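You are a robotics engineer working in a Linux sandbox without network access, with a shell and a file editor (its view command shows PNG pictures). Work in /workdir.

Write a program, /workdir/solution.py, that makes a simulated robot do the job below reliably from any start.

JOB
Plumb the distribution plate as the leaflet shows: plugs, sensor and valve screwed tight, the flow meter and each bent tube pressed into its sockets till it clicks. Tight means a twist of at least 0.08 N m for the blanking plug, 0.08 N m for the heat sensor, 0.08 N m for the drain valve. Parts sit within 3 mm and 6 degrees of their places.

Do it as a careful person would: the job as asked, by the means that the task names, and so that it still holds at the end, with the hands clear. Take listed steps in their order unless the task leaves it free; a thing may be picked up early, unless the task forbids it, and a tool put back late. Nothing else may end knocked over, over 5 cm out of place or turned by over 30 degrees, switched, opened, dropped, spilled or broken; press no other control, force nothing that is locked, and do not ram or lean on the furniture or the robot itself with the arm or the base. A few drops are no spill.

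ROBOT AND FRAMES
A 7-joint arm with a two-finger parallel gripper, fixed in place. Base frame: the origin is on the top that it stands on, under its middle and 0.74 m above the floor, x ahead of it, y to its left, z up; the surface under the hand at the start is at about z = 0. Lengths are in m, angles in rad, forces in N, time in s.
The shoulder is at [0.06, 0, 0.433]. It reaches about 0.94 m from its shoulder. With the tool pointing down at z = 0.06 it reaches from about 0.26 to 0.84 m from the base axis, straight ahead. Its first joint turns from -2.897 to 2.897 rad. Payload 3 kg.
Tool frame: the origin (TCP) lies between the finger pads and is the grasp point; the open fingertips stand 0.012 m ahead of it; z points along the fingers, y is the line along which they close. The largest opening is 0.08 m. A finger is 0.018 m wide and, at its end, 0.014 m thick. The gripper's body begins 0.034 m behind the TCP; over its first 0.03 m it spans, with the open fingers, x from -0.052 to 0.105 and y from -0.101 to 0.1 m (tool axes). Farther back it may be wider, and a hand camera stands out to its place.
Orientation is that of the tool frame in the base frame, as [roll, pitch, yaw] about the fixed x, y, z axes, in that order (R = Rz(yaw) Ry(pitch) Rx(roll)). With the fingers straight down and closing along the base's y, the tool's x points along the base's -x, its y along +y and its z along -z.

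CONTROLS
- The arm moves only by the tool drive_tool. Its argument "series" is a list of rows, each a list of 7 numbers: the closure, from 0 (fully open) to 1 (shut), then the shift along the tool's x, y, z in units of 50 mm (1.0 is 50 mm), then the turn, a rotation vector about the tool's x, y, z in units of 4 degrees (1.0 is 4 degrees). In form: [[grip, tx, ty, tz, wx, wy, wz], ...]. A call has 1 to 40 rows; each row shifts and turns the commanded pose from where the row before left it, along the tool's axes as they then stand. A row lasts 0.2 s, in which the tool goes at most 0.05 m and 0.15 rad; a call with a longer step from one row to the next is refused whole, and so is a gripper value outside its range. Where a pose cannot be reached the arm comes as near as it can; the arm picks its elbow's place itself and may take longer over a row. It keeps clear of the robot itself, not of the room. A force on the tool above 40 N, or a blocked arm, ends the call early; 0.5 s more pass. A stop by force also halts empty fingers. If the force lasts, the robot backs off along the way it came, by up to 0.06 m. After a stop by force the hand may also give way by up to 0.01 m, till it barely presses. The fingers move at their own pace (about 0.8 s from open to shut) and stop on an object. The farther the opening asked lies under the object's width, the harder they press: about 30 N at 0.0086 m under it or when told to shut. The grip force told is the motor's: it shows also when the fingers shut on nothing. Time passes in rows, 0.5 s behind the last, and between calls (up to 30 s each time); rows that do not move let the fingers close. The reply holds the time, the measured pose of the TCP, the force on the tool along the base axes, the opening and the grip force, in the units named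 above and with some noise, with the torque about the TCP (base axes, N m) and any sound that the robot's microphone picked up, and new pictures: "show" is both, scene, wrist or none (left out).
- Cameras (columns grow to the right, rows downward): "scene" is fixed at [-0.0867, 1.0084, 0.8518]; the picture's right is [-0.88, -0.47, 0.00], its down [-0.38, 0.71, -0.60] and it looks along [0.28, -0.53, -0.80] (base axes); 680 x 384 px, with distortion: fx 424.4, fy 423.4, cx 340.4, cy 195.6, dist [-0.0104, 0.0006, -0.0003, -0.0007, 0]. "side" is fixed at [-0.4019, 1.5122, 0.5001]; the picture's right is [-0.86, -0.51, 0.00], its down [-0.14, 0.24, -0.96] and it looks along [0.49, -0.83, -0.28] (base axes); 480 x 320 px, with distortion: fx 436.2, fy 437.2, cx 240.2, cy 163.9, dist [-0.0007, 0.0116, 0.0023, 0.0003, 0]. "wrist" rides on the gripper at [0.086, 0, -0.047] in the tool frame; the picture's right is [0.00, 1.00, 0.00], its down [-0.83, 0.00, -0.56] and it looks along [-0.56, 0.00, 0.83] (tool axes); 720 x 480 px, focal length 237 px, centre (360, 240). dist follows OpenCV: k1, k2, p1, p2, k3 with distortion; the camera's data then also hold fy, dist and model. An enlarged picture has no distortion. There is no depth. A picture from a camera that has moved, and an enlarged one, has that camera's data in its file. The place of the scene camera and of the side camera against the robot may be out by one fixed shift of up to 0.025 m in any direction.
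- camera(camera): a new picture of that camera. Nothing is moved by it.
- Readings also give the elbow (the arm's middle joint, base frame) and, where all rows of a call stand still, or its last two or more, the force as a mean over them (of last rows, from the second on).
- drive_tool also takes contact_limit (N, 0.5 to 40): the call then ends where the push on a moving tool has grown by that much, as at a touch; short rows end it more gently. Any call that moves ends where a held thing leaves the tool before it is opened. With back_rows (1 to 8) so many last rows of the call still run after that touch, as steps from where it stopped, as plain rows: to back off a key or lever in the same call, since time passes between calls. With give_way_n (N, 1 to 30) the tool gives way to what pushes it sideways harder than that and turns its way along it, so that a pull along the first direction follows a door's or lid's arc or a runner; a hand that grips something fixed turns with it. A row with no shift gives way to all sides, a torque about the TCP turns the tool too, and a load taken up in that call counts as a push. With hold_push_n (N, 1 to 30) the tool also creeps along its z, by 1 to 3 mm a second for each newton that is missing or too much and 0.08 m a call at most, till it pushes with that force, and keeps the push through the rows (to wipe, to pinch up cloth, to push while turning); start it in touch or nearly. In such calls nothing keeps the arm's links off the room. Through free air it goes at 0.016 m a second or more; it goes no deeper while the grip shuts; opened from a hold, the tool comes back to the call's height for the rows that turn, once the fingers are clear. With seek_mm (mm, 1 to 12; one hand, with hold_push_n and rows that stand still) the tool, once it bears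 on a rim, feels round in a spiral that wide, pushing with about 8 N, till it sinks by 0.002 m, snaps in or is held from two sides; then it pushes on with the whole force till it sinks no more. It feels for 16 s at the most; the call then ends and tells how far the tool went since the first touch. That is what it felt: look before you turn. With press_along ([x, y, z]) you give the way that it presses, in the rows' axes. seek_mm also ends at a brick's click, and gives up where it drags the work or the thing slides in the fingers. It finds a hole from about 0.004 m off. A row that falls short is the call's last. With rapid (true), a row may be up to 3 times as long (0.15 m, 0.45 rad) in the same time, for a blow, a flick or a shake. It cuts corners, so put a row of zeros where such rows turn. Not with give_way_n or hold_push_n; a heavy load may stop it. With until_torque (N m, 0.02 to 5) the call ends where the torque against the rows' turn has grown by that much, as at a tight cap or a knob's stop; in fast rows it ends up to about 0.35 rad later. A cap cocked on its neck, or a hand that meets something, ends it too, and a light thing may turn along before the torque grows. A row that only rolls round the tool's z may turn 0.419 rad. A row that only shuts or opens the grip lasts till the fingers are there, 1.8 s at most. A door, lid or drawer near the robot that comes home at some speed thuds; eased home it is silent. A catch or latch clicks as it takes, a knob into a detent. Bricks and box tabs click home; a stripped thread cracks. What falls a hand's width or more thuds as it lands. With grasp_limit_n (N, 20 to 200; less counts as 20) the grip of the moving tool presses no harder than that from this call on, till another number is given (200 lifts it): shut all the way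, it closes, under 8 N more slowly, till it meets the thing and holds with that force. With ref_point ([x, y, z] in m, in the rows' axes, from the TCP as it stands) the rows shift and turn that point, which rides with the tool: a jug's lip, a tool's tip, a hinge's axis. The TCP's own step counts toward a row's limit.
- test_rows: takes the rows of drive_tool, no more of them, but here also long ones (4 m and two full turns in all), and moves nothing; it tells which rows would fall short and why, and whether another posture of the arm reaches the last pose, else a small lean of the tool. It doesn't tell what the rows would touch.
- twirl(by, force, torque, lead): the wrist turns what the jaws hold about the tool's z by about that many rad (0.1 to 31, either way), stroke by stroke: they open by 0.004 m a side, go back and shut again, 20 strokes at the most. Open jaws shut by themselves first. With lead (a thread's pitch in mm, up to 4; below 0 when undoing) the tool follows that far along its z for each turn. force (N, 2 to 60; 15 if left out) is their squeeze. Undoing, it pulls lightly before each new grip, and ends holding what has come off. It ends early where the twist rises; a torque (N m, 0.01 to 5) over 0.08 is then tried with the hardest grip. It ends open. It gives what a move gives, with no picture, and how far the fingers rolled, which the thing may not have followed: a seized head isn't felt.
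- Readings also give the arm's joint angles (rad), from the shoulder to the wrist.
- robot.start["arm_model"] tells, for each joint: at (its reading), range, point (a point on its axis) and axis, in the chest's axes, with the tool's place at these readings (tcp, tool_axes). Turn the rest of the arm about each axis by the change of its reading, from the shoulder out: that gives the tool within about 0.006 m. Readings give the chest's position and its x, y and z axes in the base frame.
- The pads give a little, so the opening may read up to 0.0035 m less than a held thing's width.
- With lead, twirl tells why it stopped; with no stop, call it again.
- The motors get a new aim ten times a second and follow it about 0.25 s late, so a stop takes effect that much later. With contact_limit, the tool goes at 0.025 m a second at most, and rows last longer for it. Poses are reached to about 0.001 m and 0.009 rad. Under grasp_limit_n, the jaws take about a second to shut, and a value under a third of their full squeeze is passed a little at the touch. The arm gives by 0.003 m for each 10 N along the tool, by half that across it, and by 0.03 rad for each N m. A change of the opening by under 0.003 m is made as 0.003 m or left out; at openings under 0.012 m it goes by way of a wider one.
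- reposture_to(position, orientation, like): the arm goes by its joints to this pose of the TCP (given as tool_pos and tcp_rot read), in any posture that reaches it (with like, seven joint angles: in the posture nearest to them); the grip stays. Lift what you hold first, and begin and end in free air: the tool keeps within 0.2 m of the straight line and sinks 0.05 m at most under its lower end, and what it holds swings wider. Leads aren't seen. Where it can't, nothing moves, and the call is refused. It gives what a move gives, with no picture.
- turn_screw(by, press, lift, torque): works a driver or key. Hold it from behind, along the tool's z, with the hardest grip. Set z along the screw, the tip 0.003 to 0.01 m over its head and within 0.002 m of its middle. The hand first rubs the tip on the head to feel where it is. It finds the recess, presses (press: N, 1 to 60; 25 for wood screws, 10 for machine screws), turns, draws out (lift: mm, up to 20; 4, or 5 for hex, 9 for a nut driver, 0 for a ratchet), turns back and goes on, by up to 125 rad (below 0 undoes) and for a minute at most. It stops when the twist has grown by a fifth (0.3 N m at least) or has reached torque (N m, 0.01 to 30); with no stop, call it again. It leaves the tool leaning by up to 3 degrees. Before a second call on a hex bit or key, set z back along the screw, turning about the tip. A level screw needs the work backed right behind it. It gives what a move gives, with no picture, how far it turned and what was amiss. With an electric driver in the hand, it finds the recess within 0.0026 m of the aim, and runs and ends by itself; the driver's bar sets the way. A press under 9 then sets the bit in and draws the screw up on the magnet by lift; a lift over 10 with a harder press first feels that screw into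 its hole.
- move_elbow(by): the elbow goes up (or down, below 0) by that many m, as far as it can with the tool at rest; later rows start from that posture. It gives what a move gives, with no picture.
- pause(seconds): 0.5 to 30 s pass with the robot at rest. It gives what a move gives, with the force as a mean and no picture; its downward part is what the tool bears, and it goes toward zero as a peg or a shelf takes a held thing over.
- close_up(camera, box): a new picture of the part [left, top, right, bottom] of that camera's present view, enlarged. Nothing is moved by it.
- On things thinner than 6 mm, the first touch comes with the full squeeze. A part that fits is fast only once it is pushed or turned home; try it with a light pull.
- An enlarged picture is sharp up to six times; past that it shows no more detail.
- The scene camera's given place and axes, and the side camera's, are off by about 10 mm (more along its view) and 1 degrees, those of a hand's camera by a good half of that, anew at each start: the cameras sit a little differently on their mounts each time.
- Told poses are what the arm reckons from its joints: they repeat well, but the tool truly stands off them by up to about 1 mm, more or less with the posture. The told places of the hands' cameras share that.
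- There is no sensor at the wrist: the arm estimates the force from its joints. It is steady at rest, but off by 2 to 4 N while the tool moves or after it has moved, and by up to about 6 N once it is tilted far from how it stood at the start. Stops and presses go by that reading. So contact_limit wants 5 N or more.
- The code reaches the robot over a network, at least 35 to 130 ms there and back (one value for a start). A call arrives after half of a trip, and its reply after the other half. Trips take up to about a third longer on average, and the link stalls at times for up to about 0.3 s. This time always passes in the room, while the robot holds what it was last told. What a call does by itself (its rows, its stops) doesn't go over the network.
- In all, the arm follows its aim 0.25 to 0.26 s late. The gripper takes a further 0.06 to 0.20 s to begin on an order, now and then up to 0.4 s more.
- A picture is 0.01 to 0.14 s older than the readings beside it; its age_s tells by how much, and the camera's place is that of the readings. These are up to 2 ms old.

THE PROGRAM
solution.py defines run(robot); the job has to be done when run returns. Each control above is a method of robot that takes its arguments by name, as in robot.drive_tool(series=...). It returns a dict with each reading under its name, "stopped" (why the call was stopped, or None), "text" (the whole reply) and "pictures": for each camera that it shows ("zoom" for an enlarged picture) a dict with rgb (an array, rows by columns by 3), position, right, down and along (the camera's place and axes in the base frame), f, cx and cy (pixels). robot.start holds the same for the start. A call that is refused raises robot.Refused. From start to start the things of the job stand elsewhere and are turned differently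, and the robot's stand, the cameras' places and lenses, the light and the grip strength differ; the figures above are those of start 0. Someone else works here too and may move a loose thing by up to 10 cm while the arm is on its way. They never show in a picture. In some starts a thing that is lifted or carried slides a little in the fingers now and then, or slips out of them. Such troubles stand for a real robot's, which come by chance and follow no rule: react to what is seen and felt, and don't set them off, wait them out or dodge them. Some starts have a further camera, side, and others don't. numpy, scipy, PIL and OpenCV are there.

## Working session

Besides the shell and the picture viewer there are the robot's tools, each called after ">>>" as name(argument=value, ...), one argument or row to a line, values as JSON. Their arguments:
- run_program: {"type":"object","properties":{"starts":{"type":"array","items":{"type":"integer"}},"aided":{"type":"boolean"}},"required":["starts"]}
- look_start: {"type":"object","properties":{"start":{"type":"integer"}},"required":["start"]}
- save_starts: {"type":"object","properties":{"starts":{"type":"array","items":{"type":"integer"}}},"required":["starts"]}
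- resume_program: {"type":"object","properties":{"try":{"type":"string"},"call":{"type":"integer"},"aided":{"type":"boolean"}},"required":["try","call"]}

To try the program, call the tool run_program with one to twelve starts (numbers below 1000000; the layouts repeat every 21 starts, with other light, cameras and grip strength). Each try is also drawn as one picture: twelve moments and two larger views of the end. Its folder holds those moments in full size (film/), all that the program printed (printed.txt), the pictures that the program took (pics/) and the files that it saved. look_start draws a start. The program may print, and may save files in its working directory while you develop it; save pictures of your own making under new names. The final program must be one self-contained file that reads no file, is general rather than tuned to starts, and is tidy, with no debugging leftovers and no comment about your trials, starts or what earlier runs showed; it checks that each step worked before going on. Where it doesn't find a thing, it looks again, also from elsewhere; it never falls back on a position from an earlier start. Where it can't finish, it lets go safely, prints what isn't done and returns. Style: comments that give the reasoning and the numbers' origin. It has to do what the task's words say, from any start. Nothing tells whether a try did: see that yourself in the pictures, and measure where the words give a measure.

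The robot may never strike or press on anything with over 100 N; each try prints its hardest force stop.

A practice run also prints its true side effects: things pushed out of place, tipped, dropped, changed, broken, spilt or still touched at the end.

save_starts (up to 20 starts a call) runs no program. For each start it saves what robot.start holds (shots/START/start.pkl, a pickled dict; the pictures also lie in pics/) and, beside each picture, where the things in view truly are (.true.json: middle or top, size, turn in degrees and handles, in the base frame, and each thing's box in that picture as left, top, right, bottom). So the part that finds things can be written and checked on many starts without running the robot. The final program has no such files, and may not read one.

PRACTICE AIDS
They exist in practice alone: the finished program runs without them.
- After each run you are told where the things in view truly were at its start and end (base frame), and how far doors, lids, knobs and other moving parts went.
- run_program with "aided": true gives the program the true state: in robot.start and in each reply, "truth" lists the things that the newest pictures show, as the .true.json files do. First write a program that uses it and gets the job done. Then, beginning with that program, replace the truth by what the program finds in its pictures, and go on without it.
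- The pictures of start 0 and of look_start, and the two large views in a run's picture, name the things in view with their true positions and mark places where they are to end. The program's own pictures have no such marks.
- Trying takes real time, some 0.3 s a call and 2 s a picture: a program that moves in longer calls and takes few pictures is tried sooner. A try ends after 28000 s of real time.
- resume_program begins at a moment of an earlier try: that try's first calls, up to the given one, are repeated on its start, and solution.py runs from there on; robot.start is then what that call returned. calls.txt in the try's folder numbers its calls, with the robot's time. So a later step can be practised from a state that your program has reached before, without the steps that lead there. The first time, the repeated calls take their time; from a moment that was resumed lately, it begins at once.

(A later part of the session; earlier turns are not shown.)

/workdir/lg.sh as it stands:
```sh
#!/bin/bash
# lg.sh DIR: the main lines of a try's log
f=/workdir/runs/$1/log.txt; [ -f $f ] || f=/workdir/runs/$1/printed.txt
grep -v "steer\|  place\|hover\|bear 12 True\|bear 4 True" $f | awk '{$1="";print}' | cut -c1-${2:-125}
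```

```bash
cd /workdir; cat dev/log.py; ls runs/034_start44 | head -30
```

```text
# ---- development logging
_T0=time.time();_C=[None];_PICS=[]
_LOG=open('log.txt','w')
def P(*a): print('%4d %4d'%(time.time()-_T0,_C[0].arm.reply['t'] if _C[0] else 0),*a,flush=True,file=_LOG)
class Spy:
    def __init__(s,r): s.r=r;s.truth=[];s.Refused=r.Refused;s.start=r.start;s.n=0;s.see(r.start)
    def see(s,r):
        if r.get('truth'): s.truth=r['truth']
    def __getattr__(s,n):
        def f(**k):
            
            try: r=getattr(s.r,n)(**k)
            except s.Refused as e: P('   REFUSED',s.n,n,str(e)[:200]);raise
            s.n+=1;s.see(r)
            if n=='test_rows' and 'fall short' in r['text']: P('   SHORT',s.n,len(k['series']),r['text'][:330].replace('\n',' | '))
            if n=='twirl': s.rolled+=r['fingers rolled']
            if 'seek_mm' in k: P('   SEEK',r.get('the tool went since the first touch'))
            if r.get('stopped') and 'twist at' not in r['stopped']: P('   STOP',s.n,n,r['stopped'].replace('the force on the tool changed by as much as was asked','touch')[:90].split(';')[0],np.array(r.get('tool_pos',0))*1e3,r.get('ft_force'))
            h=[l for l in r['text'].splitlines() if l.startswith('heard')]
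            if h and h!=['heard: snap']: P('   SOUND',s.n,h)
            return r
        return f
def _err(k,T):
    tr=[t for t in _C[0].robot.truth if t['name'].replace('bent ','')==k.name]
    if not tr: return ''
    H=[Q for kk,Q in STEPS if kk is k][0][:3,:3];s=k.skin@H.T;cen=put(T,((s.min(0)+s.max(0))/2)@H)
    t=min(tr,key=lambda t:length(cen-t['centre']));return 'err %s tilt %.1f/%s'%(((cen-t['centre'])*1e3).round(1),lean(T)/DEG,t['tilt'])
def _nm(k): return k.name.split()[k.screwed or k is METER]
def _say(m,part):
    h=part.pose@m.turn@m.grip.hand;e=m.goal@m.grip.hand
    return '%.2f t%d/%d hold %s'%(m.cost,tilt(h)/DEG,tilt(e)/DEG,(m.grip.hold[:3,3]*1e3).round())+(' lean%d'%(lean(m.goal)/DEG) if lean(m.goal)>.1 else '')+(' rough' if m.grip.rough else '')+(' BOLD' if _C[0].caution<1 else '')+''.join(' !'+b.model.name[:6] for b in m.blockers)
def _wrap(name,after=None,before=None):
    g=globals()[name]
    def f(*a,**k):
        if before: before(*a,**k)
        r=g(*a,**k)
        if after: after(r,*a,**k)
        return r
    globals()[name]=f
def _draw(view,items,tag):
    im=view.rgb.copy()
    for model,T,hid in items:
        p,t,w=model.contour(put(inv(T),view.eye))
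        if len(p):
            k=~hid(put(T,p),view);p=p[k]
        for a in view.pixels(put(T,p)):
            if abs(a).max()<5000: cv2.circle(im,tuple((a*16).astype(int).tolist()),12,(255,0,255) if model is not PLATE else (255,255,0),-1,cv2.LINE_AA,4)
    cv2.imwrite('o%04d_%s.jpg'%(_C[0].robot.n,tag),im[...,::-1])
def _keep(tag,**k):
    pickle.dump(k,open('k%04d_%s.pkl'%(_C[0].robot.n,tag),'wb'))
def _things(ts): return [(getattr(t.model,'name',''),t.pose) for t in ts]
_wrap('take_stock',lambda r,c,*a:P('stock',[_nm(p.model) for p in c.loose],'doubt',[_nm(p.model) for p in r if missing(c,p.model)]))
def _a(r,c,p):
    P('inspect',_nm(p.model),'%.2f'%r[0],put(p.pose,p.model.middle)*1e3,'lean %.0f'%(lean(p.pose)/DEG),_err(p.model,p.pose))
    for i,v in enumerate(r[1]): _draw(v,[(p.model,p.pose,screen(c.things(p)))],'insp%d'%i)
_wrap('inspect',_a)
_wrap('plan_step',lambda r,c,p,pl:P('plan',_nm(p.model),r and _say(r,p),r and in_its_holes(p.model,r.goal,pl)))
_wrap('plan_aside',lambda r,c,p:P('aside',_nm(p.model),r and _say(r,p)))
_wrap('take',lambda r,c,m,s:P('took call',c.robot.n,'w %.1f'%(c.arm.width*1e3),'short',(c.load.pose@m.grip.hand)[:3,3]*1e3))
_wrap('lift_off',lambda r,c:r or P('CAUGHT'))
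_fo=fit_outline
def fit_outline(*a,**k):
    r=_fo(*a,**k);who=sys._getframe(1).f_code.co_name
    if who=='last_look': P('  hover',r[1]/(r[2]+1e-9),r[2].round(),(r[0][:3,3]-a[1][:3,3])*1e3);_draw(a[2][-1],[(a[0],r[0],a[3])],'hover')
    if who=='fitted': _FITS.append(r)
    return r
import sys,os
_FITS=[]
def _b(c,v,w): c._was=c.load.pose.copy();_FITS.clear()
def _a(r,c,vs,w):
    l=c.load;d=inv(l.grip.hold)@l.grip.hand@l.pose@l.grip.hold;i=int(np.argmin([abs(f[0]-l.part.pose).max() for f in _FITS]))
    P('  inhand %.2f #%d'%(r,i),_FITS[i][1]/(_FITS[i][2]+1e-9),_FITS[i][2].round(),'shift',(d[:3,3]*1e3).round(1),'rot',(rotvec(d[:3,:3])/DEG).round(1),_err(l.kind,l.part.pose))
    _keep('hand',views=[pack(v) for v in vs],kind=l.kind.name,grip=tuple(l.grip),was=c._was,now=l.pose,plate=c.plate,truth=c.robot.truth,fitted=_things(c.fitted))
    for j,v in enumerate(vs): _draw(v,[(l.kind,l.part.pose,screen(c.fitted))],'hand%d'%j)
_wrap('fit_in_hand',_a,_b)
def _a(r,c,p,pl):
    c._seen=r
    if VERBOSE: P('  place',(r[1][:3,3]-pl[:3,3])*1e3,rotvec(r[1][:3,:3]@pl[:3,:3].T)/DEG)
_wrap('look_at_place',_a)
_wrap('steer',lambda r,a,l,h,hs:VERBOSE and P('  steer %.2f'%(r*1e3),err6(a,lifted(h,hs[-1])),a.force))
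_wrap('bear_down',lambda r,c,z,f,*d:P('  bear',f,r,c.arm.force-z,'z %.1f'%(c.load.part.pose[2,3]*1e3-28.4)))
_wrap('turn',lambda r,c,w:P('  turn',w,r[:60],'rolled %.1f'%(c.robot.rolled/2/np.pi)),lambda c,w:setattr(c.robot,'rolled',0))
def _a(r,c,p,pl):
    P('SEAT',_nm(p.model),np.round(np.array(r)*1e3,1),_err(p.model,pl),'call',c.robot.n)
    for j,v in enumerate(c._seen[0]): _draw(v,[(p.model,c._seen[1],screen(c.things(p)))],'seat%d'%j)
_wrap('heights_over_seat',_a)
def _a(r,arm,goal,posture,things,load,margin):
    if abs(posture[4])>1.6: P('   wrist out',polar(goal),r)
    if not r:
        P('   NOWAY',_C[0].robot.n,polar(arm.pose),polar(goal),arm.posture);_keep('way',pose=arm.pose,posture=arm.posture,goal=goal,width=arm.width,load=load,**_state(_C[0]))
_wrap('cross_over',_a)
_wrap('hop',lambda r,a,T,q:r or P('   NOHOP',_C[0].robot.n,polar(T),q,a.posture))
_wrap('set_down',lambda r,c,g:P('set down, call',c.robot.n))
_wrap('search_round',None,lambda c,p:P('search',_nm(p.model),p.pose[:3,3]));_wrap('search_table',None,lambda c:P('search table'))
_wrap('calibrate_fixed',lambda r,vs,pl:P('scene',None if r is None else ((r[:3,3]-vs[0].eye)*1e3,rotvec(r[:3,:3]@vs[0].pose[:3,:3].T)/DEG)))
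def pack(v):
    return dict(rgb=cv2.imencode('.png',v.rgb)[1],f=v.f,cx=v.centre[0]+.5,cy=v.centre[1]+.5,hand=v.hand,opening=v.opening,pose=v.pose)
def _state(c):
    return dict(seat=(c.seat.camera,c.seat.drift),plate=c.plate,fix=[f.pose for f in c.fixtures],loose=_things(c.loose),fitted=_things(c.fitted),opening=c.arm.opening,start=c._start,scene=pack(c.scene),known=c.scene_known)
_wrap('advance',None,lambda c,*a:_keep('cell',**_state(c)))
def _load(c,d):
    K={k.name:k for k in KINDS};s=d['scene']
    c.seat.camera,c.seat.drift=d['seat'];c.plate=d['plate'];c.scene=View({**s,'rgb':cv2.imdecode(s['rgb'],1)},s['pose']);c.scene_known=d['known']
    c.fixtures=[STAND]+[Thing(m,p) for m,p in zip([WALL,PLATE,LEAFLET_BODY]+BOARDS,d['fix'][1:])]
    c.loose=[Thing(K[n],p) for n,p in d['loose']];c.fitted=[Thing(K[n],p) for n,p in d['fitted']]
_Cell=Cell;RESUME=None;ONLY={};VERBOSE=False;USE_CACHE=True
def Cell(robot):
    sp=Spy(robot);d=RESUME and pickle.load(open(RESUME,'rb'))
    if d: sp.start=d['start'];sp.n=int(RESUME.split('/')[-1][1:5])
    c=_C[0]=_Cell(sp);c._start={k:v for k,v in sp.start.items() if k!='pictures'}
    if d: c.arm.note(robot.start);c.arm.opening=d['opening'];_load(c,d)
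    else: c._key='/workdir/cache/%s.pkl'%'_'.join('%.4f'%x for x in robot.start['pictures']['scene']['position'])
    return c
_look=look_over_table
def look_over_table(c):
    if RESUME: return True
    if USE_CACHE and os.path.exists(c._key): _load(c,pickle.load(open(c._key,'rb')));return True
    _look(c)
    try: pickle.dump(_state(c),open(c._key,'wb'))
    except OSError: pass
    return True
_work=work_on
def work_on(c,kind,place):
    i=int(np.argmin([abs(c.plate@p-place).max() for k,p in STEPS]))
    if ONLY and i not in ONLY or RESUME and any(abs(f.pose[:3,3]-place[:3,3]).max()<1e-3 for f in c.fitted): return True
    return _work(c,kind,place)
_persist=persist
def persist(c,action,tries):
    def f():
        try: return action()
        except Exception as e:
            P('EXC call',c.robot.n,e,'|',' '.join([fr.name for fr in traceback.extract_tb(e.__traceback__) if fr.name not in('f','<lambda>')][3:]));raise
    return _persist(c,f,tries)
import traceback
_print=print
def print(*a,**k):
    if 'file' in k or not str(a[0]).startswith('Trying'): _print(*a,**k)
calls.txt
film
film.png
k0000_cell.pkl
k0032_hand.pkl
k0038_cell.pkl
k0085_cell.pkl
k0100_cell.pkl
k0115_cell.pkl
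k0129_cell.pkl
k0144_cell.pkl
k0171_hand.pkl
k0176_hand.pkl
k0229_cell.pkl
k0246_cell.pkl
k0260_cell.pkl
k0277_cell.pkl
k0290_cell.pkl
k0304_cell.pkl
k0321_cell.pkl
k0336_cell.pkl
k0352_cell.pkl
k0367_cell.pkl
k0381_cell.pkl
k0396_cell.pkl
k0411_cell.pkl
k0426_cell.pkl
k0440_cell.pkl
k0453_cell.pkl
log.txt
```

```bash
cd /workdir; cat src/50_find.py; ./lg.sh 034_start49 150 | sed -n 1,200p | cut -c1-140 | awk 'NR>25' | head -90
```

```text
# ------------------------------------------------------------------------------------------------
# Finding things in a set of views
# ------------------------------------------------------------------------------------------------

# Hue and its spread in degrees, then the ranges of saturation and of value (the table is 1), as measured.
# Those that stand out most come first.
COLOURS = {'green': (108, 20, 0.35, 1, 0.3, 9), 'red': (4, 10, 0.35, 1, 0.3, 9), 'orange': (25, 5, 0.55, 1, 0.4, 9),
           'blue': (216, 9, 0.45, 1, 0.3, 9), 'gold': (46, 7, 0.52, 1, 0.45, 9), 'brass': (47, 7, 0.33, 1, 0.45, 9),
           'black': (0, 180, 0, 0.3, 0, 0.5), 'white': (0, 180, 0, 0.14, 0.8, 9), 'silver': (0, 180, 0, 0.45, 0.65, 9),
           'steel': (0, 180, 0, 0.2, 0.65, 9), 'wood': (44, 13, 0.24, 0.62, 0.55, 9)}


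def likeness(tones, colour):
    """How well hue, saturation and value suit a colour, from 0 to 1."""
    tones, (hue, spread, *limits) = tones * TONE, COLOURS[colour]
    off = abs((tones[..., 0] - hue + 180) % 360 - 180)
    fits = [(spread - off) / 5, (tones[..., 1] - limits[0]) / 0.15, (limits[1] - tones[..., 1]) / 0.15,
            (tones[..., 2] - limits[2]) / 0.2, (limits[3] - tones[..., 2]) / 0.2]
    return np.clip(1 + np.min(fits, 0), 0, 1)


def colour_support(views, points, colour):
    """For each row of points, the share of its sightings that show the colour."""
    total = count = 0
    for view in views:
        uv = view.pixels(points)
        inside = view.shows(uv)
        total = total + (likeness(sample(view.tones, uv, cv2.INTER_NEAREST), colour) * inside).mean(1)
        count = count + inside.mean(1)
    return total / (count + 0.2)


def edge_support(view, poses, outline):
    """For each pose, the edge strength under its points, and the share of them within the picture.

    outline holds the points, then as many tangents; one set for each pose or one for all.
    """
    seen = (inv(view.pose) @ poses).astype(np.float32)
    points, tangents = np.split(outline @ seen[:, :3, :3].transpose(0, 2, 1), 2, axis=1)
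    points = points + seen[:, None, :3, 3]
    flat = points[..., :2] / np.maximum(points[..., 2:], 0.01)
    field, inside = sample_edges(view.soft_edges, flat * view.f + view.centre.astype(np.float32))
    along = doubled(tangents[..., :2] - flat * tangents[..., 2:])
    return -(field * along).sum(2).mean(1), inside.mean(1)


CHANCE = 0.15       # the edge strength that a contour finds in clutter once it is fitted


def rough_score(kind, poses, views):
    """Edges under the contour times the colour within, over the views that show each pose."""
    directions, contours, worth = kind.looks
    middles = poses[:, :3, :3] @ kind.middle + poses[:, :3, 3]
    total, count = np.zeros((2, len(poses)))
    for view in views:
        shown = np.flatnonzero(view.shows(view.pixels(middles), -30))
        if len(shown):
            toward = np.einsum('nij,ni->nj', poses[shown, :3, :3], view.eye - middles[shown])
            look = (toward @ directions.T).argmax(1)
            strength, share = edge_support(view, poses[shown], contours[look])
            total[shown] += (strength - CHANCE * share) * np.sqrt(worth[look] / worth.mean())
            count[shown] += share
    return (CHANCE + total / (count + 0.7)) * (0.2 + 0.8 * colour_support(views, carry(poses, kind.marks), kind.colour))


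def restful(kind, poses, known):
    """From 1 for poses in which a part can rest, down to 0.5 for those that float, topple or pierce something."""
    skin = carry(poses, kind.skin)
    gap = clearance(known, skin)
    in_hole = (poses[:, 2, 2:3] > 0.98) & (kind.skin[:, 2] < 0.021) & (skin[..., 2] > 0.001)
    pierce = np.where(in_hole, 0, -gap).max(1) - 0.002
    # On every side of its weight, some point of it has to touch something.
    sides = np.array([rot(Z * k * np.pi / 6)[0] for k in range(12)])
    out = (skin - skin.mean(1, keepdims=True)) @ sides.T - 3 * np.maximum(gap - 0.002, 0)[..., None]
    topple = -out.max(1).min(1)
    on_its_head = kind.screwed & (poses[:, 2, 2] < -0.8)        # looks much like standing, but hardly comes about
    return 0.5 + (0.5 - 0.15 * on_its_head) * np.exp(-(np.maximum(pierce, 0) / 0.003) ** 2 -
                                                     (np.maximum(topple, 0) / 0.005) ** 2)


def find_board(model, views, plate):
    """A rack: the place where wood fills its outline and ends there."""
    xs, ys = np.arange(-0.5, 0.5, 0.002), np.arange(-0.3, 0.3, 0.002)
    half = model.shape.half[0]
    wood, count = sum(view.overhead(np.dstack([likeness(view.tones, 'wood'), np.ones(view.size[::-1], np.float32)]),
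                                    plate, xs, ys, 2 * half[2]) for view in views).transpose(2, 0, 1)
    size = np.round(half[:2] * 2 / 0.002).astype(int)
    inner, outer = (cv2.boxFilter(wood / (count + 0.1), -1, tuple((size + more).tolist()), normalize=False) for more in (0, 12))
    score = inner / size.prod() - 2 * (outer - inner) / ((size + 12).prod() - size.prod())
    _, best, _, (i, j) = cv2.minMaxLoc(score)
    sigma = np.array([0.004, 0.004, 1e-4, 1e-4, 1e-4, 0.01])
    pose, found, seen = fit_outline(model, shifted(plate, plate[:3, :3] @ [xs[i], ys[j], 0]), views, screen([]), sigma, 0.003)
    if best < 0.25 or found.sum() < 0.3 * seen.sum():
        raise Trouble('a rack does not show clearly')
    return Thing(model, pose)


def find_leaflet(views, plate):
    """The leaflet behind the plate: its level lines tell its distance and turn, its upright ones the rest."""
    def best(poses, rows):
        outline = np.r_[rows[::4, :3], rows[::4, 3:6]].astype(np.float32)
        strength, share = np.concatenate([np.sum([edge_support(view, some, outline) for view in views], 0)
                                          for some in batches(poses, 500)], 1)
        return poses[np.argsort(-strength / (share + 1))]

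    level = abs(LEAFLET.outline[:, 3]) > 0.5
    rough = best(np.array([plate @ frame(rot(Z * yaw), Y * y) for y in np.arange(0.11, 0.33, 0.0015)
                           for yaw in np.arange(-20, 20.1, 0.7) * DEG]), LEAFLET.outline[level & (LEAFLET.outline[:, 0] ** 2 < 0.03)])
    pose = best(np.array([T @ frame(p=X * x) for T in rough[:20] for x in np.arange(-0.2, 0.2, 0.002)]), LEAFLET.outline)[0]
    pose, found, seen = fit_outline(LEAFLET, pose, views, screen([]), np.array([0.004, 0.004, 1e-4, 0.005, 1e-4, 0.02]))
    if found.sum() < 0.25 * seen.sum():
        raise Trouble('the leaflet does not show clearly')
    return Thing(LEAFLET_BODY, pose)


def find_bars(views, plate, region, radii):
    """Points where the views agree on two level, parallel edges at a radius to either side.

    Gives points, directions and strengths for each radius. The views are laid over each other at one
    height after another; only what is at that height stays sharp.
    """
    res, step = 0.002, 15 * DEG
    xs, ys, zs = np.arange(*region[0], res), np.arange(*region[1], res), np.arange(0.007, 0.125, 0.004)
    ways = np.array([rot(Z * k * step)[:2, 0] for k in range(12)], np.float32)
    strength, heading = np.zeros((2, len(radii), len(zs), len(ys), len(xs)), np.uint8)
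    for k, z in enumerate(zs):
        field, count = 0, 0.7
        for view in views:
            inside = cv2.erode(view.overhead(np.ones(view.size[::-1], np.float32), plate, xs, ys, z), np.ones((5, 5)))
            field = field + edge_field(view.overhead(view.smooth, plate, xs, ys, z), 3 * view.faint) * inside[..., None]
            count = count + inside
        edges = [sum(slide(edge, way * s) for s in (-2, -1, 0, 1, 2)) / 5
                 for way in ways for edge in [-field @ doubled(way) / count]]
        for n, radius in enumerate(radii):
            pairs = np.array([np.minimum(*(slide(edge, way[::-1] * [side, -side] * radius / res) for side in (1, -1)))
                              for edge, way in zip(edges, ways)])
            if radius == PLUG.radius:       # a short fitting has edges across it too
                pairs = np.minimum(pairs, 0.1 + 2 * np.roll(pairs, 6, 0))
            best = pairs.argmax(0)
            a, b, c = (np.take_along_axis(pairs, (best[None] + i) % 12, 0)[0] for i in (-1, 0, 1))
            strength[n, k] = np.clip(b * 255, 0, 255)
            heading[n, k] = np.round((best + 0.5 * (a - c) / np.minimum(a - 2 * b + c, -1e-6)) * step / DEG) % 180
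    bars = {}
    for radius, volume, degrees in zip(radii, strength, heading):
        k, j, i = np.nonzero((volume == maximum_filter(volume, (3, 5, 5))) & (volume > 15))
        turn = degrees[k, j, i] * DEG
        directions = np.c_[np.cos(turn), np.sin(turn), 0 * turn] @ plate[:3, :3].T
        bars[radius] = put(plate, np.c_[xs[i], ys[j], zs[k]]), directions, volume[k, j, i] / 255
    return bars


def slide(image, by):
    return cv2.warpAffine(image, np.array([[1, 0, by[0]], [0, 1, by[1]]]), image.shape[::-1])


def guesses(kind, points, directions, slopes):
    """All poses that lay one of the part's bars on a found one, with the part near enough to the table."""
    laid = []
    for point, along in kind.bars:
        side = Y if abs(along[2]) > 0.5 else np.cross(Z, along)
        own = inv(frame(np.c_[along, side, np.cross(along, side)], point))
        rolls = [0] if kind.screwed and along[2] else np.arange(24) * 15 * DEG
        laid += [frame(rot(Z * flip) @ rot(Y * slope) @ rot(X * roll)) @ own
                 for flip in (0, np.pi) for slope in slopes for roll in rolls]
    laid = np.array(laid)
    depth = np.concatenate([(some[:, 2, :3] @ kind.skin.T).min(1) + some[:, 2, 3] for some in batches(laid, 2000)])
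    poses = [np.zeros((0, 4, 4))]
    for point, along in zip(points, directions):
        lowest = point[2] + depth
        poses.append(frame(np.c_[along, np.cross(Z, along), Z], point) @ laid[(lowest > -0.006) & (lowest < 0.045)])
    return np.concatenate(poses).astype(np.float32)


def climb(kind, poses, views, rounds=7):
    """Lets each pose wander to a better score, in ever smaller random steps."""
    chance = np.random.default_rng(0)
    swing_size = min(0.25, 0.005 / kind.size)
    for size in np.geomspace(1, 0.3, rounds):
        steps = chance.normal(size=(len(poses), 16, 6)) * (chance.random((len(poses), 16, 6)) < 0.5)
        steps[:, 0] = 0
        turn = Rotation.from_rotvec(steps[..., 3:].reshape(-1, 3) * swing_size * size).as_matrix()
        moves = np.tile(np.eye(4), (len(turn), 1, 1))
        moves[:, :3, :3] = turn
        moves[:, :3, 3] = steps[..., :3].reshape(-1, 3) * 0.002 * size + kind.middle - turn @ kind.middle
        tries = poses[:, None] @ moves.reshape(-1, 16, 4, 4)
        scores = rough_score(kind, tries.reshape(-1, 4, 4), views).reshape(-1, 16)
        poses = tries[np.arange(len(poses)), scores.argmax(1)]
    return poses, scores.max(1)


def signature(kind, poses):
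    """Numbers that are alike for poses that look alike."""
    ends = carry(poses, np.outer([0, 0.02], Z) if kind.screwed else kind.marks[[0, -1]])
    return np.c_[ends.mean(1), abs(ends[:, 0] - ends[:, 1]) / 2, carry(poses, [kind.middle + Z * 0.01])[:, 0]]


def judge(kind, pose, views, known, reach=0.0012):
    """Fits a pose to the views, and scores it by what shows of it past the known things."""
    near = [view for view in views if view.shows(view.pixels(put(pose, kind.marks))).any()]
    if not near:
        return 0.0, pose
    pose, found, seen = fit_outline(kind, pose, near, screen(known), reach * np.array([2] * 3 + [80] * 3), reach)
    whole = kind.looks[2].mean()
    edges = (found - CHANCE * seen) @ (1 / np.sqrt(seen * whole + 1e-9)) / (np.minimum(3 * seen / whole, 1).sum() + 0.3)
    edges *= 1.25 if kind is VALVE else 1       # its knurls and streaks of light blot out a fifth of its edges
    colour = colour_support(near, put(pose, kind.marks)[None], kind.colour)[0]
    return (CHANCE + edges) * (0.2 + 0.8 * min(1, colour / 0.6)) * restful(kind, pose[None], known)[0], pose


def best_first(rows):
    return sorted(rows, key=lambda row: -row[0])


def find_kind(kind, count, bars, views, known, slopes=(0,)):
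    """Poses for a sort of part, at places that differ, as rows of score and pose."""
    points, directions, strength = (column[clearance(known, bars[0]) > 0.003] for column in bars)
    if len(points) == 0:
        return []
    tint = colour_support(views, points[:, None] + (Z * 0.008 if kind is SENSOR else 0), kind.colour)
    seeds = spread_out(points, np.argsort(-strength * (0.1 + tint)), 0.005,
                       (100 * count if kind.screwed else 60) // int(np.sqrt(len(slopes))))
    poses = guesses(kind, points[seeds], directions[seeds], slopes)
    if len(poses) == 0:
        return []
    scores = np.concatenate([rough_score(kind, some, views) for some in batches(poses, 2000)])
    poses = poses[np.argsort(-scores)[:6000]].astype(float)
    poses = poses[spread_out(signature(kind, poses), np.arange(len(poses)), 0.004, 400)]
    scores = rough_score(kind, poses, views) * restful(kind, poses, known)
    poses, scores = climb(kind, poses[spread_out(signature(kind, poses), np.argsort(-scores), 0.006, 60)], views)
    scores *= restful(kind, poses, known)
    found = best_first(judge(kind, poses[i], views, known)
                       for i in spread_out(signature(kind, poses), np.argsort(-scores), 0.005, 2 + 4 * count))
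    # A fit may have settled on one side's edges only; a wider reach sets that right.
    found = best_first(found + [judge(kind, pose, views, known, 0.003) for _, pose in found[:2]])
    places = np.array([put(pose, kind.middle) for _, pose in found])
    return [found[i] for i in spread_out(places, np.arange(len(found)), 0.012 if kind.screwed else 0.02, len(found))]
 519 wrist out [ 0.36 -1.51 0.14 0.3 -0.38 0.67] True
 523 inspect plug 0.70 [ 123.76 -402.08 7.85] lean 0 err [-0.2 -0.1 -0.1] tilt 0.0/0
 523 plan plug 0.28 t0/0 hold [ 0. 0. 12.] True
 540 took call 224 w 17.3 short [ 0.23 0. -0.45]
 545 STOP 228 reposture_to the held thing left the tool [ 226.2 -358.9 90.1] [-1.4, 1.1, 1.0]
 546 NOHOP 228 [ 0.36 -0.23 0.09 0. 0. 0.49] [-0.23 0.42 0. 2.77 0. -0.04 -0.49] [-1.13 0.46 0. 2.65 0.07 0.03 1.12]
 552 EXC call 233 the blanking plug is not in the fingers | lower_in carry_to check_hold
 552 search plug [ 0.41 -0.08 0.06]
 568 stock ['green', 'red', 'orange', 'blue', 'gold', 'meter', 'white', 'silver', 'sensor', 'valve'] doubt ['plug', 'plug', 'plug']
 574 inspect plug 0.25 [317.41 7.9 20.13] lean 11 err [-53.6 -87.1 -16.9] tilt 11.3/0
 585 inspect plug 0.45 [405.72 -84.1 37.58] lean 17 err [ 34.7 -179.1 0.6] tilt 16.7/0
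 596 inspect plug 0.29 [405.72 -84.1 37.58] lean 17 err [ 34.7 -179.1 0.6] tilt 16.7/0
 596 EXC call 271 the blanking plug is not where it was | first_move locate
 596 search plug [ 0.41 -0.08 0.03]
 615 stock ['green', 'red', 'orange', 'blue', 'gold', 'meter', 'white', 'silver', 'sensor', 'valve'] doubt ['plug', 'plug', 'plug']
 626 wrist out [ 0.32 0.01 0.16 0.42 -0.25 1.03] True
 626 inspect plug 0.61 [371.38 94.27 36.65] lean 0 err [ 0.4 -0.7 -0.3] tilt 0.0/0
 638 inspect plug 0.71 [371.37 94.88 36.45] lean 0 err [ 0.4 -0.1 -0.5] tilt 0.0/0
 638 plan plug 0.45 t0/0 hold [ 0. 0. 12.] True
 656 took call 306 w 17.5 short [0.14 0. 0.49]
 656 STOP 307 drive_tool stopped in row 3: touch [371.4 95.1 48.3] [1.3, 1.8, 2.9]
 657 STOP 308 drive_tool stopped in row 3: touch [371.4 95.1 48.3] [1.2, 1.5, 2.8]
 659 CAUGHT
 665 EXC call 312 the blanking plug is caught |
 674 wrist out [ 0.29 0.14 0.17 0.42 -0.25 1.04] True
 678 inspect plug 0.64 [372.01 94.28 34.83] lean 6 err [ 1. -0.7 -2.2] tilt 5.5/0
 678 plan plug 0.63 t5/0 hold [ 0. 0. 12.] True
 691 took call 332 w 17.5 short [ 0.01 0. -0.05]
 691 STOP 333 drive_tool stopped in row 3: touch [371.2 94.9 46.5] [-0.9, 0.2, 1.9]
 692 STOP 334 drive_tool stopped in row 3: touch [371.2 94.9 46.5] [0.1, 0.7, 1.9]
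 694 CAUGHT
 700 EXC call 338 the blanking plug is caught |
 712 inspect plug 0.64 [372.27 93.93 34.98] lean 10 err [ 1.3 -1.1 -2. ] tilt 9.7/0
 712 plan plug 0.69 t9/0 hold [ 0. 0. 12.] True
 721 wrist out [ 0.32 0.32 0.1 -0.15 -0.07 2.03] True
 727 took call 357 w 17.8 short [ 0.99 0. -0.44]
 727 STOP 358 drive_tool stopped in row 3: touch [370.6 96. 46. ] [-0.5, 1.5, 0.8]
 729 STOP 359 drive_tool stopped in row 3: touch [370.6 96. 46. ] [-0.7, 1.3, 0.9]
 731 CAUGHT
 736 EXC call 363 the blanking plug is caught |
 744 wrist out [ 0.29 0.13 0.17 0.42 -0.25 1.04] True
 751 inspect plug 0.57 [372.01 93.7 34.75] lean 10 err [ 1. -1.3 -2.2] tilt 9.8/0
 751 plan plug 0.74 t9/0 hold [ 0. 0. 12.] True
 769 took call 382 w 18.1 short [-0.23 0. 0.56]
 769 STOP 383 drive_tool stopped in row 3: touch [370.8 95.5 46.9] [-0.3, -0.3, 1.6]
 770 STOP 384 drive_tool stopped in row 3: touch [370.8 95.5 46.9] [0.2, -0.5, 1.1]
 772 CAUGHT
 778 EXC call 388 the blanking plug is caught |
 788 wrist out [ 0.3 0.22 0.18 0.19 -0.25 0.65] True
 791 inspect plug 0.70 [371.31 94.39 36.65] lean 0 err [ 0.3 -0.6 -0.3] tilt 0.0/0
 791 plan plug 0.46 t0/0 hold [ 0. 0. 12.] True
 805 took call 408 w 17.4 short [-0.08 0. 0.15]
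 805 STOP 409 drive_tool stopped in row 3: touch [371.3 94.8 48.6] [-0.9, 0.4, 1.1]
 806 STOP 410 drive_tool stopped in row 3: touch [371.3 94.8 48.6] [0.5, 0.3, -0.9]
 808 CAUGHT
 813 EXC call 414 the blanking plug is caught |
 819 wrist out [ 0.29 0.13 0.17 0.42 -0.25 1.04] True
 827 inspect plug 0.72 [371.17 94.84 36.46] lean 0 err [ 0.2 -0.2 -0.5] tilt 0.0/0
 827 plan plug 0.48 t0/0 hold [ 0. 0. 12.] True
 840 took call 434 w 17.5 short [ 0.46 0. -0.04]
 840 STOP 435 drive_tool stopped in row 3: touch [371.1 95.4 48.1] [0.2, 2.2, 3.5]
 841 STOP 436 drive_tool stopped in row 3: touch [371.1 95.4 48.2] [0.6, 2.2, 2.5]
 843 CAUGHT
 848 EXC call 440 the blanking plug is caught |
 860 inspect plug 0.65 [371.97 94.08 34.99] lean 6 err [ 1. -0.9 -2. ] tilt 6.4/0
 860 plan plug 0.65 t6/0 hold [ 0. 0. 12.] True
 872 took call 460 w 17.6 short [ 0.12 0. -0.01]
 872 STOP 461 drive_tool stopped in row 3: touch [371.8 95.4 46.7] [0.5, 1.5, -0.5]
 873 STOP 462 drive_tool stopped in row 3: touch [371.8 95.4 46.7] [0.0, 1.3, -0.4]
 876 CAUGHT
 881 EXC call 466 the blanking plug is caught |
 891 inspect plug 0.61 [372.7 94.26 35.15] lean 9 err [ 1.7 -0.7 -1.9] tilt 8.7/0
 891 plan plug 0.78 t8/0 hold [ 0. 0. 12.] True
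 912 took call 484 w 19.4 short [ 0.54 0. -0.62]
 912 STOP 485 drive_tool stopped in row 3: touch [372. 96.6 46.4] [-0.1, -0.6, 1.0]
 913 STOP 486 drive_tool stopped in row 3: touch [372. 96.6 46.4] [-1.3, 2.3, 0.5]
 915 CAUGHT
 920 EXC call 490 the blanking plug is caught |
 930 inspect plug 0.74 [371.31 95.06 36.44] lean 0 err [ 0.3 0.1 -0.6] tilt 0.2/0
 930 plan plug 0.47 t0/0 hold [ 0. 0. 12.] True
 943 took call 508 w 17.5 short [ 0.06 0. -0.13]
 943 STOP 509 drive_tool stopped in row 3: touch [371.2 95.4 47.8] [1.4, 0.3, 2.6]
 944 STOP 510 drive_tool stopped in row 3: touch [371.2 95.4 47.8] [2.0, 0.5, 2.8]
 946 CAUGHT
 951 EXC call 514 the blanking plug is caught |
 960 inspect plug 0.66 [371.83 94.58 34.54] lean 7 err [ 0.8 -0.4 -2.5] tilt 6.7/0
 960 plan plug 0.77 t6/0 hold [ 0. 0. 12.] True
 974 took call 532 w 17.9 short [0.11 0. 0.19]
 974 STOP 533 drive_tool stopped in row 3: touch [370.7 95.1 46.7] [-3.0, 1.5, 0.3]
 975 STOP 534 drive_tool stopped in row 3: touch [370.7 95.1 46.7] [-2.7, 1.1, -0.8]
```

```bash
cd /workdir; for d in runs/030_* runs/034_*; do echo "== $d: $(grep -c 'took call' $d/log.txt) takes"; grep -h "left the tool\|EXC" $d/log.txt | awk '{$1="";print}' | cut -c1-150 | awk '!s[$5 $6 $7 $8 $9]++' | head -8; done
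```

```text
== runs/030_start44: 19 takes
 1593 EXC call 705 the white tube does not sit at its place |
== runs/030_start46: 15 takes
== runs/030_start47: 15 takes
 1461 EXC call 662 the red tube did not click |
== runs/030_start48: 17 takes
== runs/030_start50: 16 takes
 778 STOP 299 drive_tool stopped in row 17: the held thing left the tool [335.4 122.3 84.3] [-0.5, 2.6, 1.0]
 782 EXC call 299 the drain valve is not in the fingers | lower_in carry_to check_hold
== runs/030_start52: 7 takes
 715 EXC call 267 the drain valve has been moved | take last_look
 995 EXC call 382 a pose is out of reach | take travel cross_over go_by_joints
 1028 STOP 410 drive_tool stopped in row 5: the held thing left the tool [ 143. -266.9 139.8] [-1.0, -0.2, 0.6]
 1030 EXC call 410 the heat sensor is not in the fingers | set_down carry_to check_hold
== runs/030_start53: 15 takes
 293 EXC call 120 the blanking plug has been moved | take last_look
 300 EXC call 127 the blanking plug is not where it was | first_move locate
 1779 EXC call 855 there is no clear way to a pose | take travel
 1807 EXC call 864 a pose is out of reach | take travel cross_over go_by_joints
 1923 EXC call 936 the orange tube did not click |
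== runs/030_start54: 13 takes
 988 EXC call 388 there is no clear way to a pose | take travel
== runs/030_start57: 19 takes
 895 EXC call 333 a pose is out of reach | take travel cross_over go_by_joints
 1564 EXC call 571 the fingers did not close squarely on the heat sensor | take
 2031 EXC call 849 the white tube does not sit at its place |
== runs/034_start44: 3 takes
 93 STOP 58 drive_tool stopped in row 8: the held thing left the tool [283.7 100.7 42. ] [2.7, 2.0, -0.8]
 97 EXC call 59 the blanking plug is not in the fingers | lift_off check_hold
 154 EXC call 100 there is no way to take hold of the blanking plug |
== runs/034_start46: 15 takes
 852 EXC call 372 there is no clear way to a pose | set_down carry_to travel
== runs/034_start49: 17 takes
 23 EXC call 13 the blanking plug has been moved | take last_look
 37 EXC call 23 the blanking plug is not where it was | first_move locate
 545 STOP 228 reposture_to the held thing left the tool [ 226.2 -358.9 90.1] [-1.4, 1.1, 1.0]
 665 EXC call 312 the blanking plug is caught |
== runs/034_start52: 17 takes
 1214 EXC call 429 the heat sensor did not come tight |
 1332 STOP 511 drive_tool stopped in row 10: the held thing left the tool [595.8 -21.7 62. ] [-0.7, -0.7, -0.6]
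 1335 EXC call 512 the flow meter is not in the fingers | lift_off check_hold
 1966 EXC call 1038 the orange tube did not click |
== runs/034_start53: 15 takes
 1923 EXC call 992 the orange tube did not click |
== runs/034_start54: 15 takes
 1238 EXC call 438 the heat sensor did not come tight |
 1889 EXC call 932 there is no clear way to a pose | lower_in carry_to travel
```

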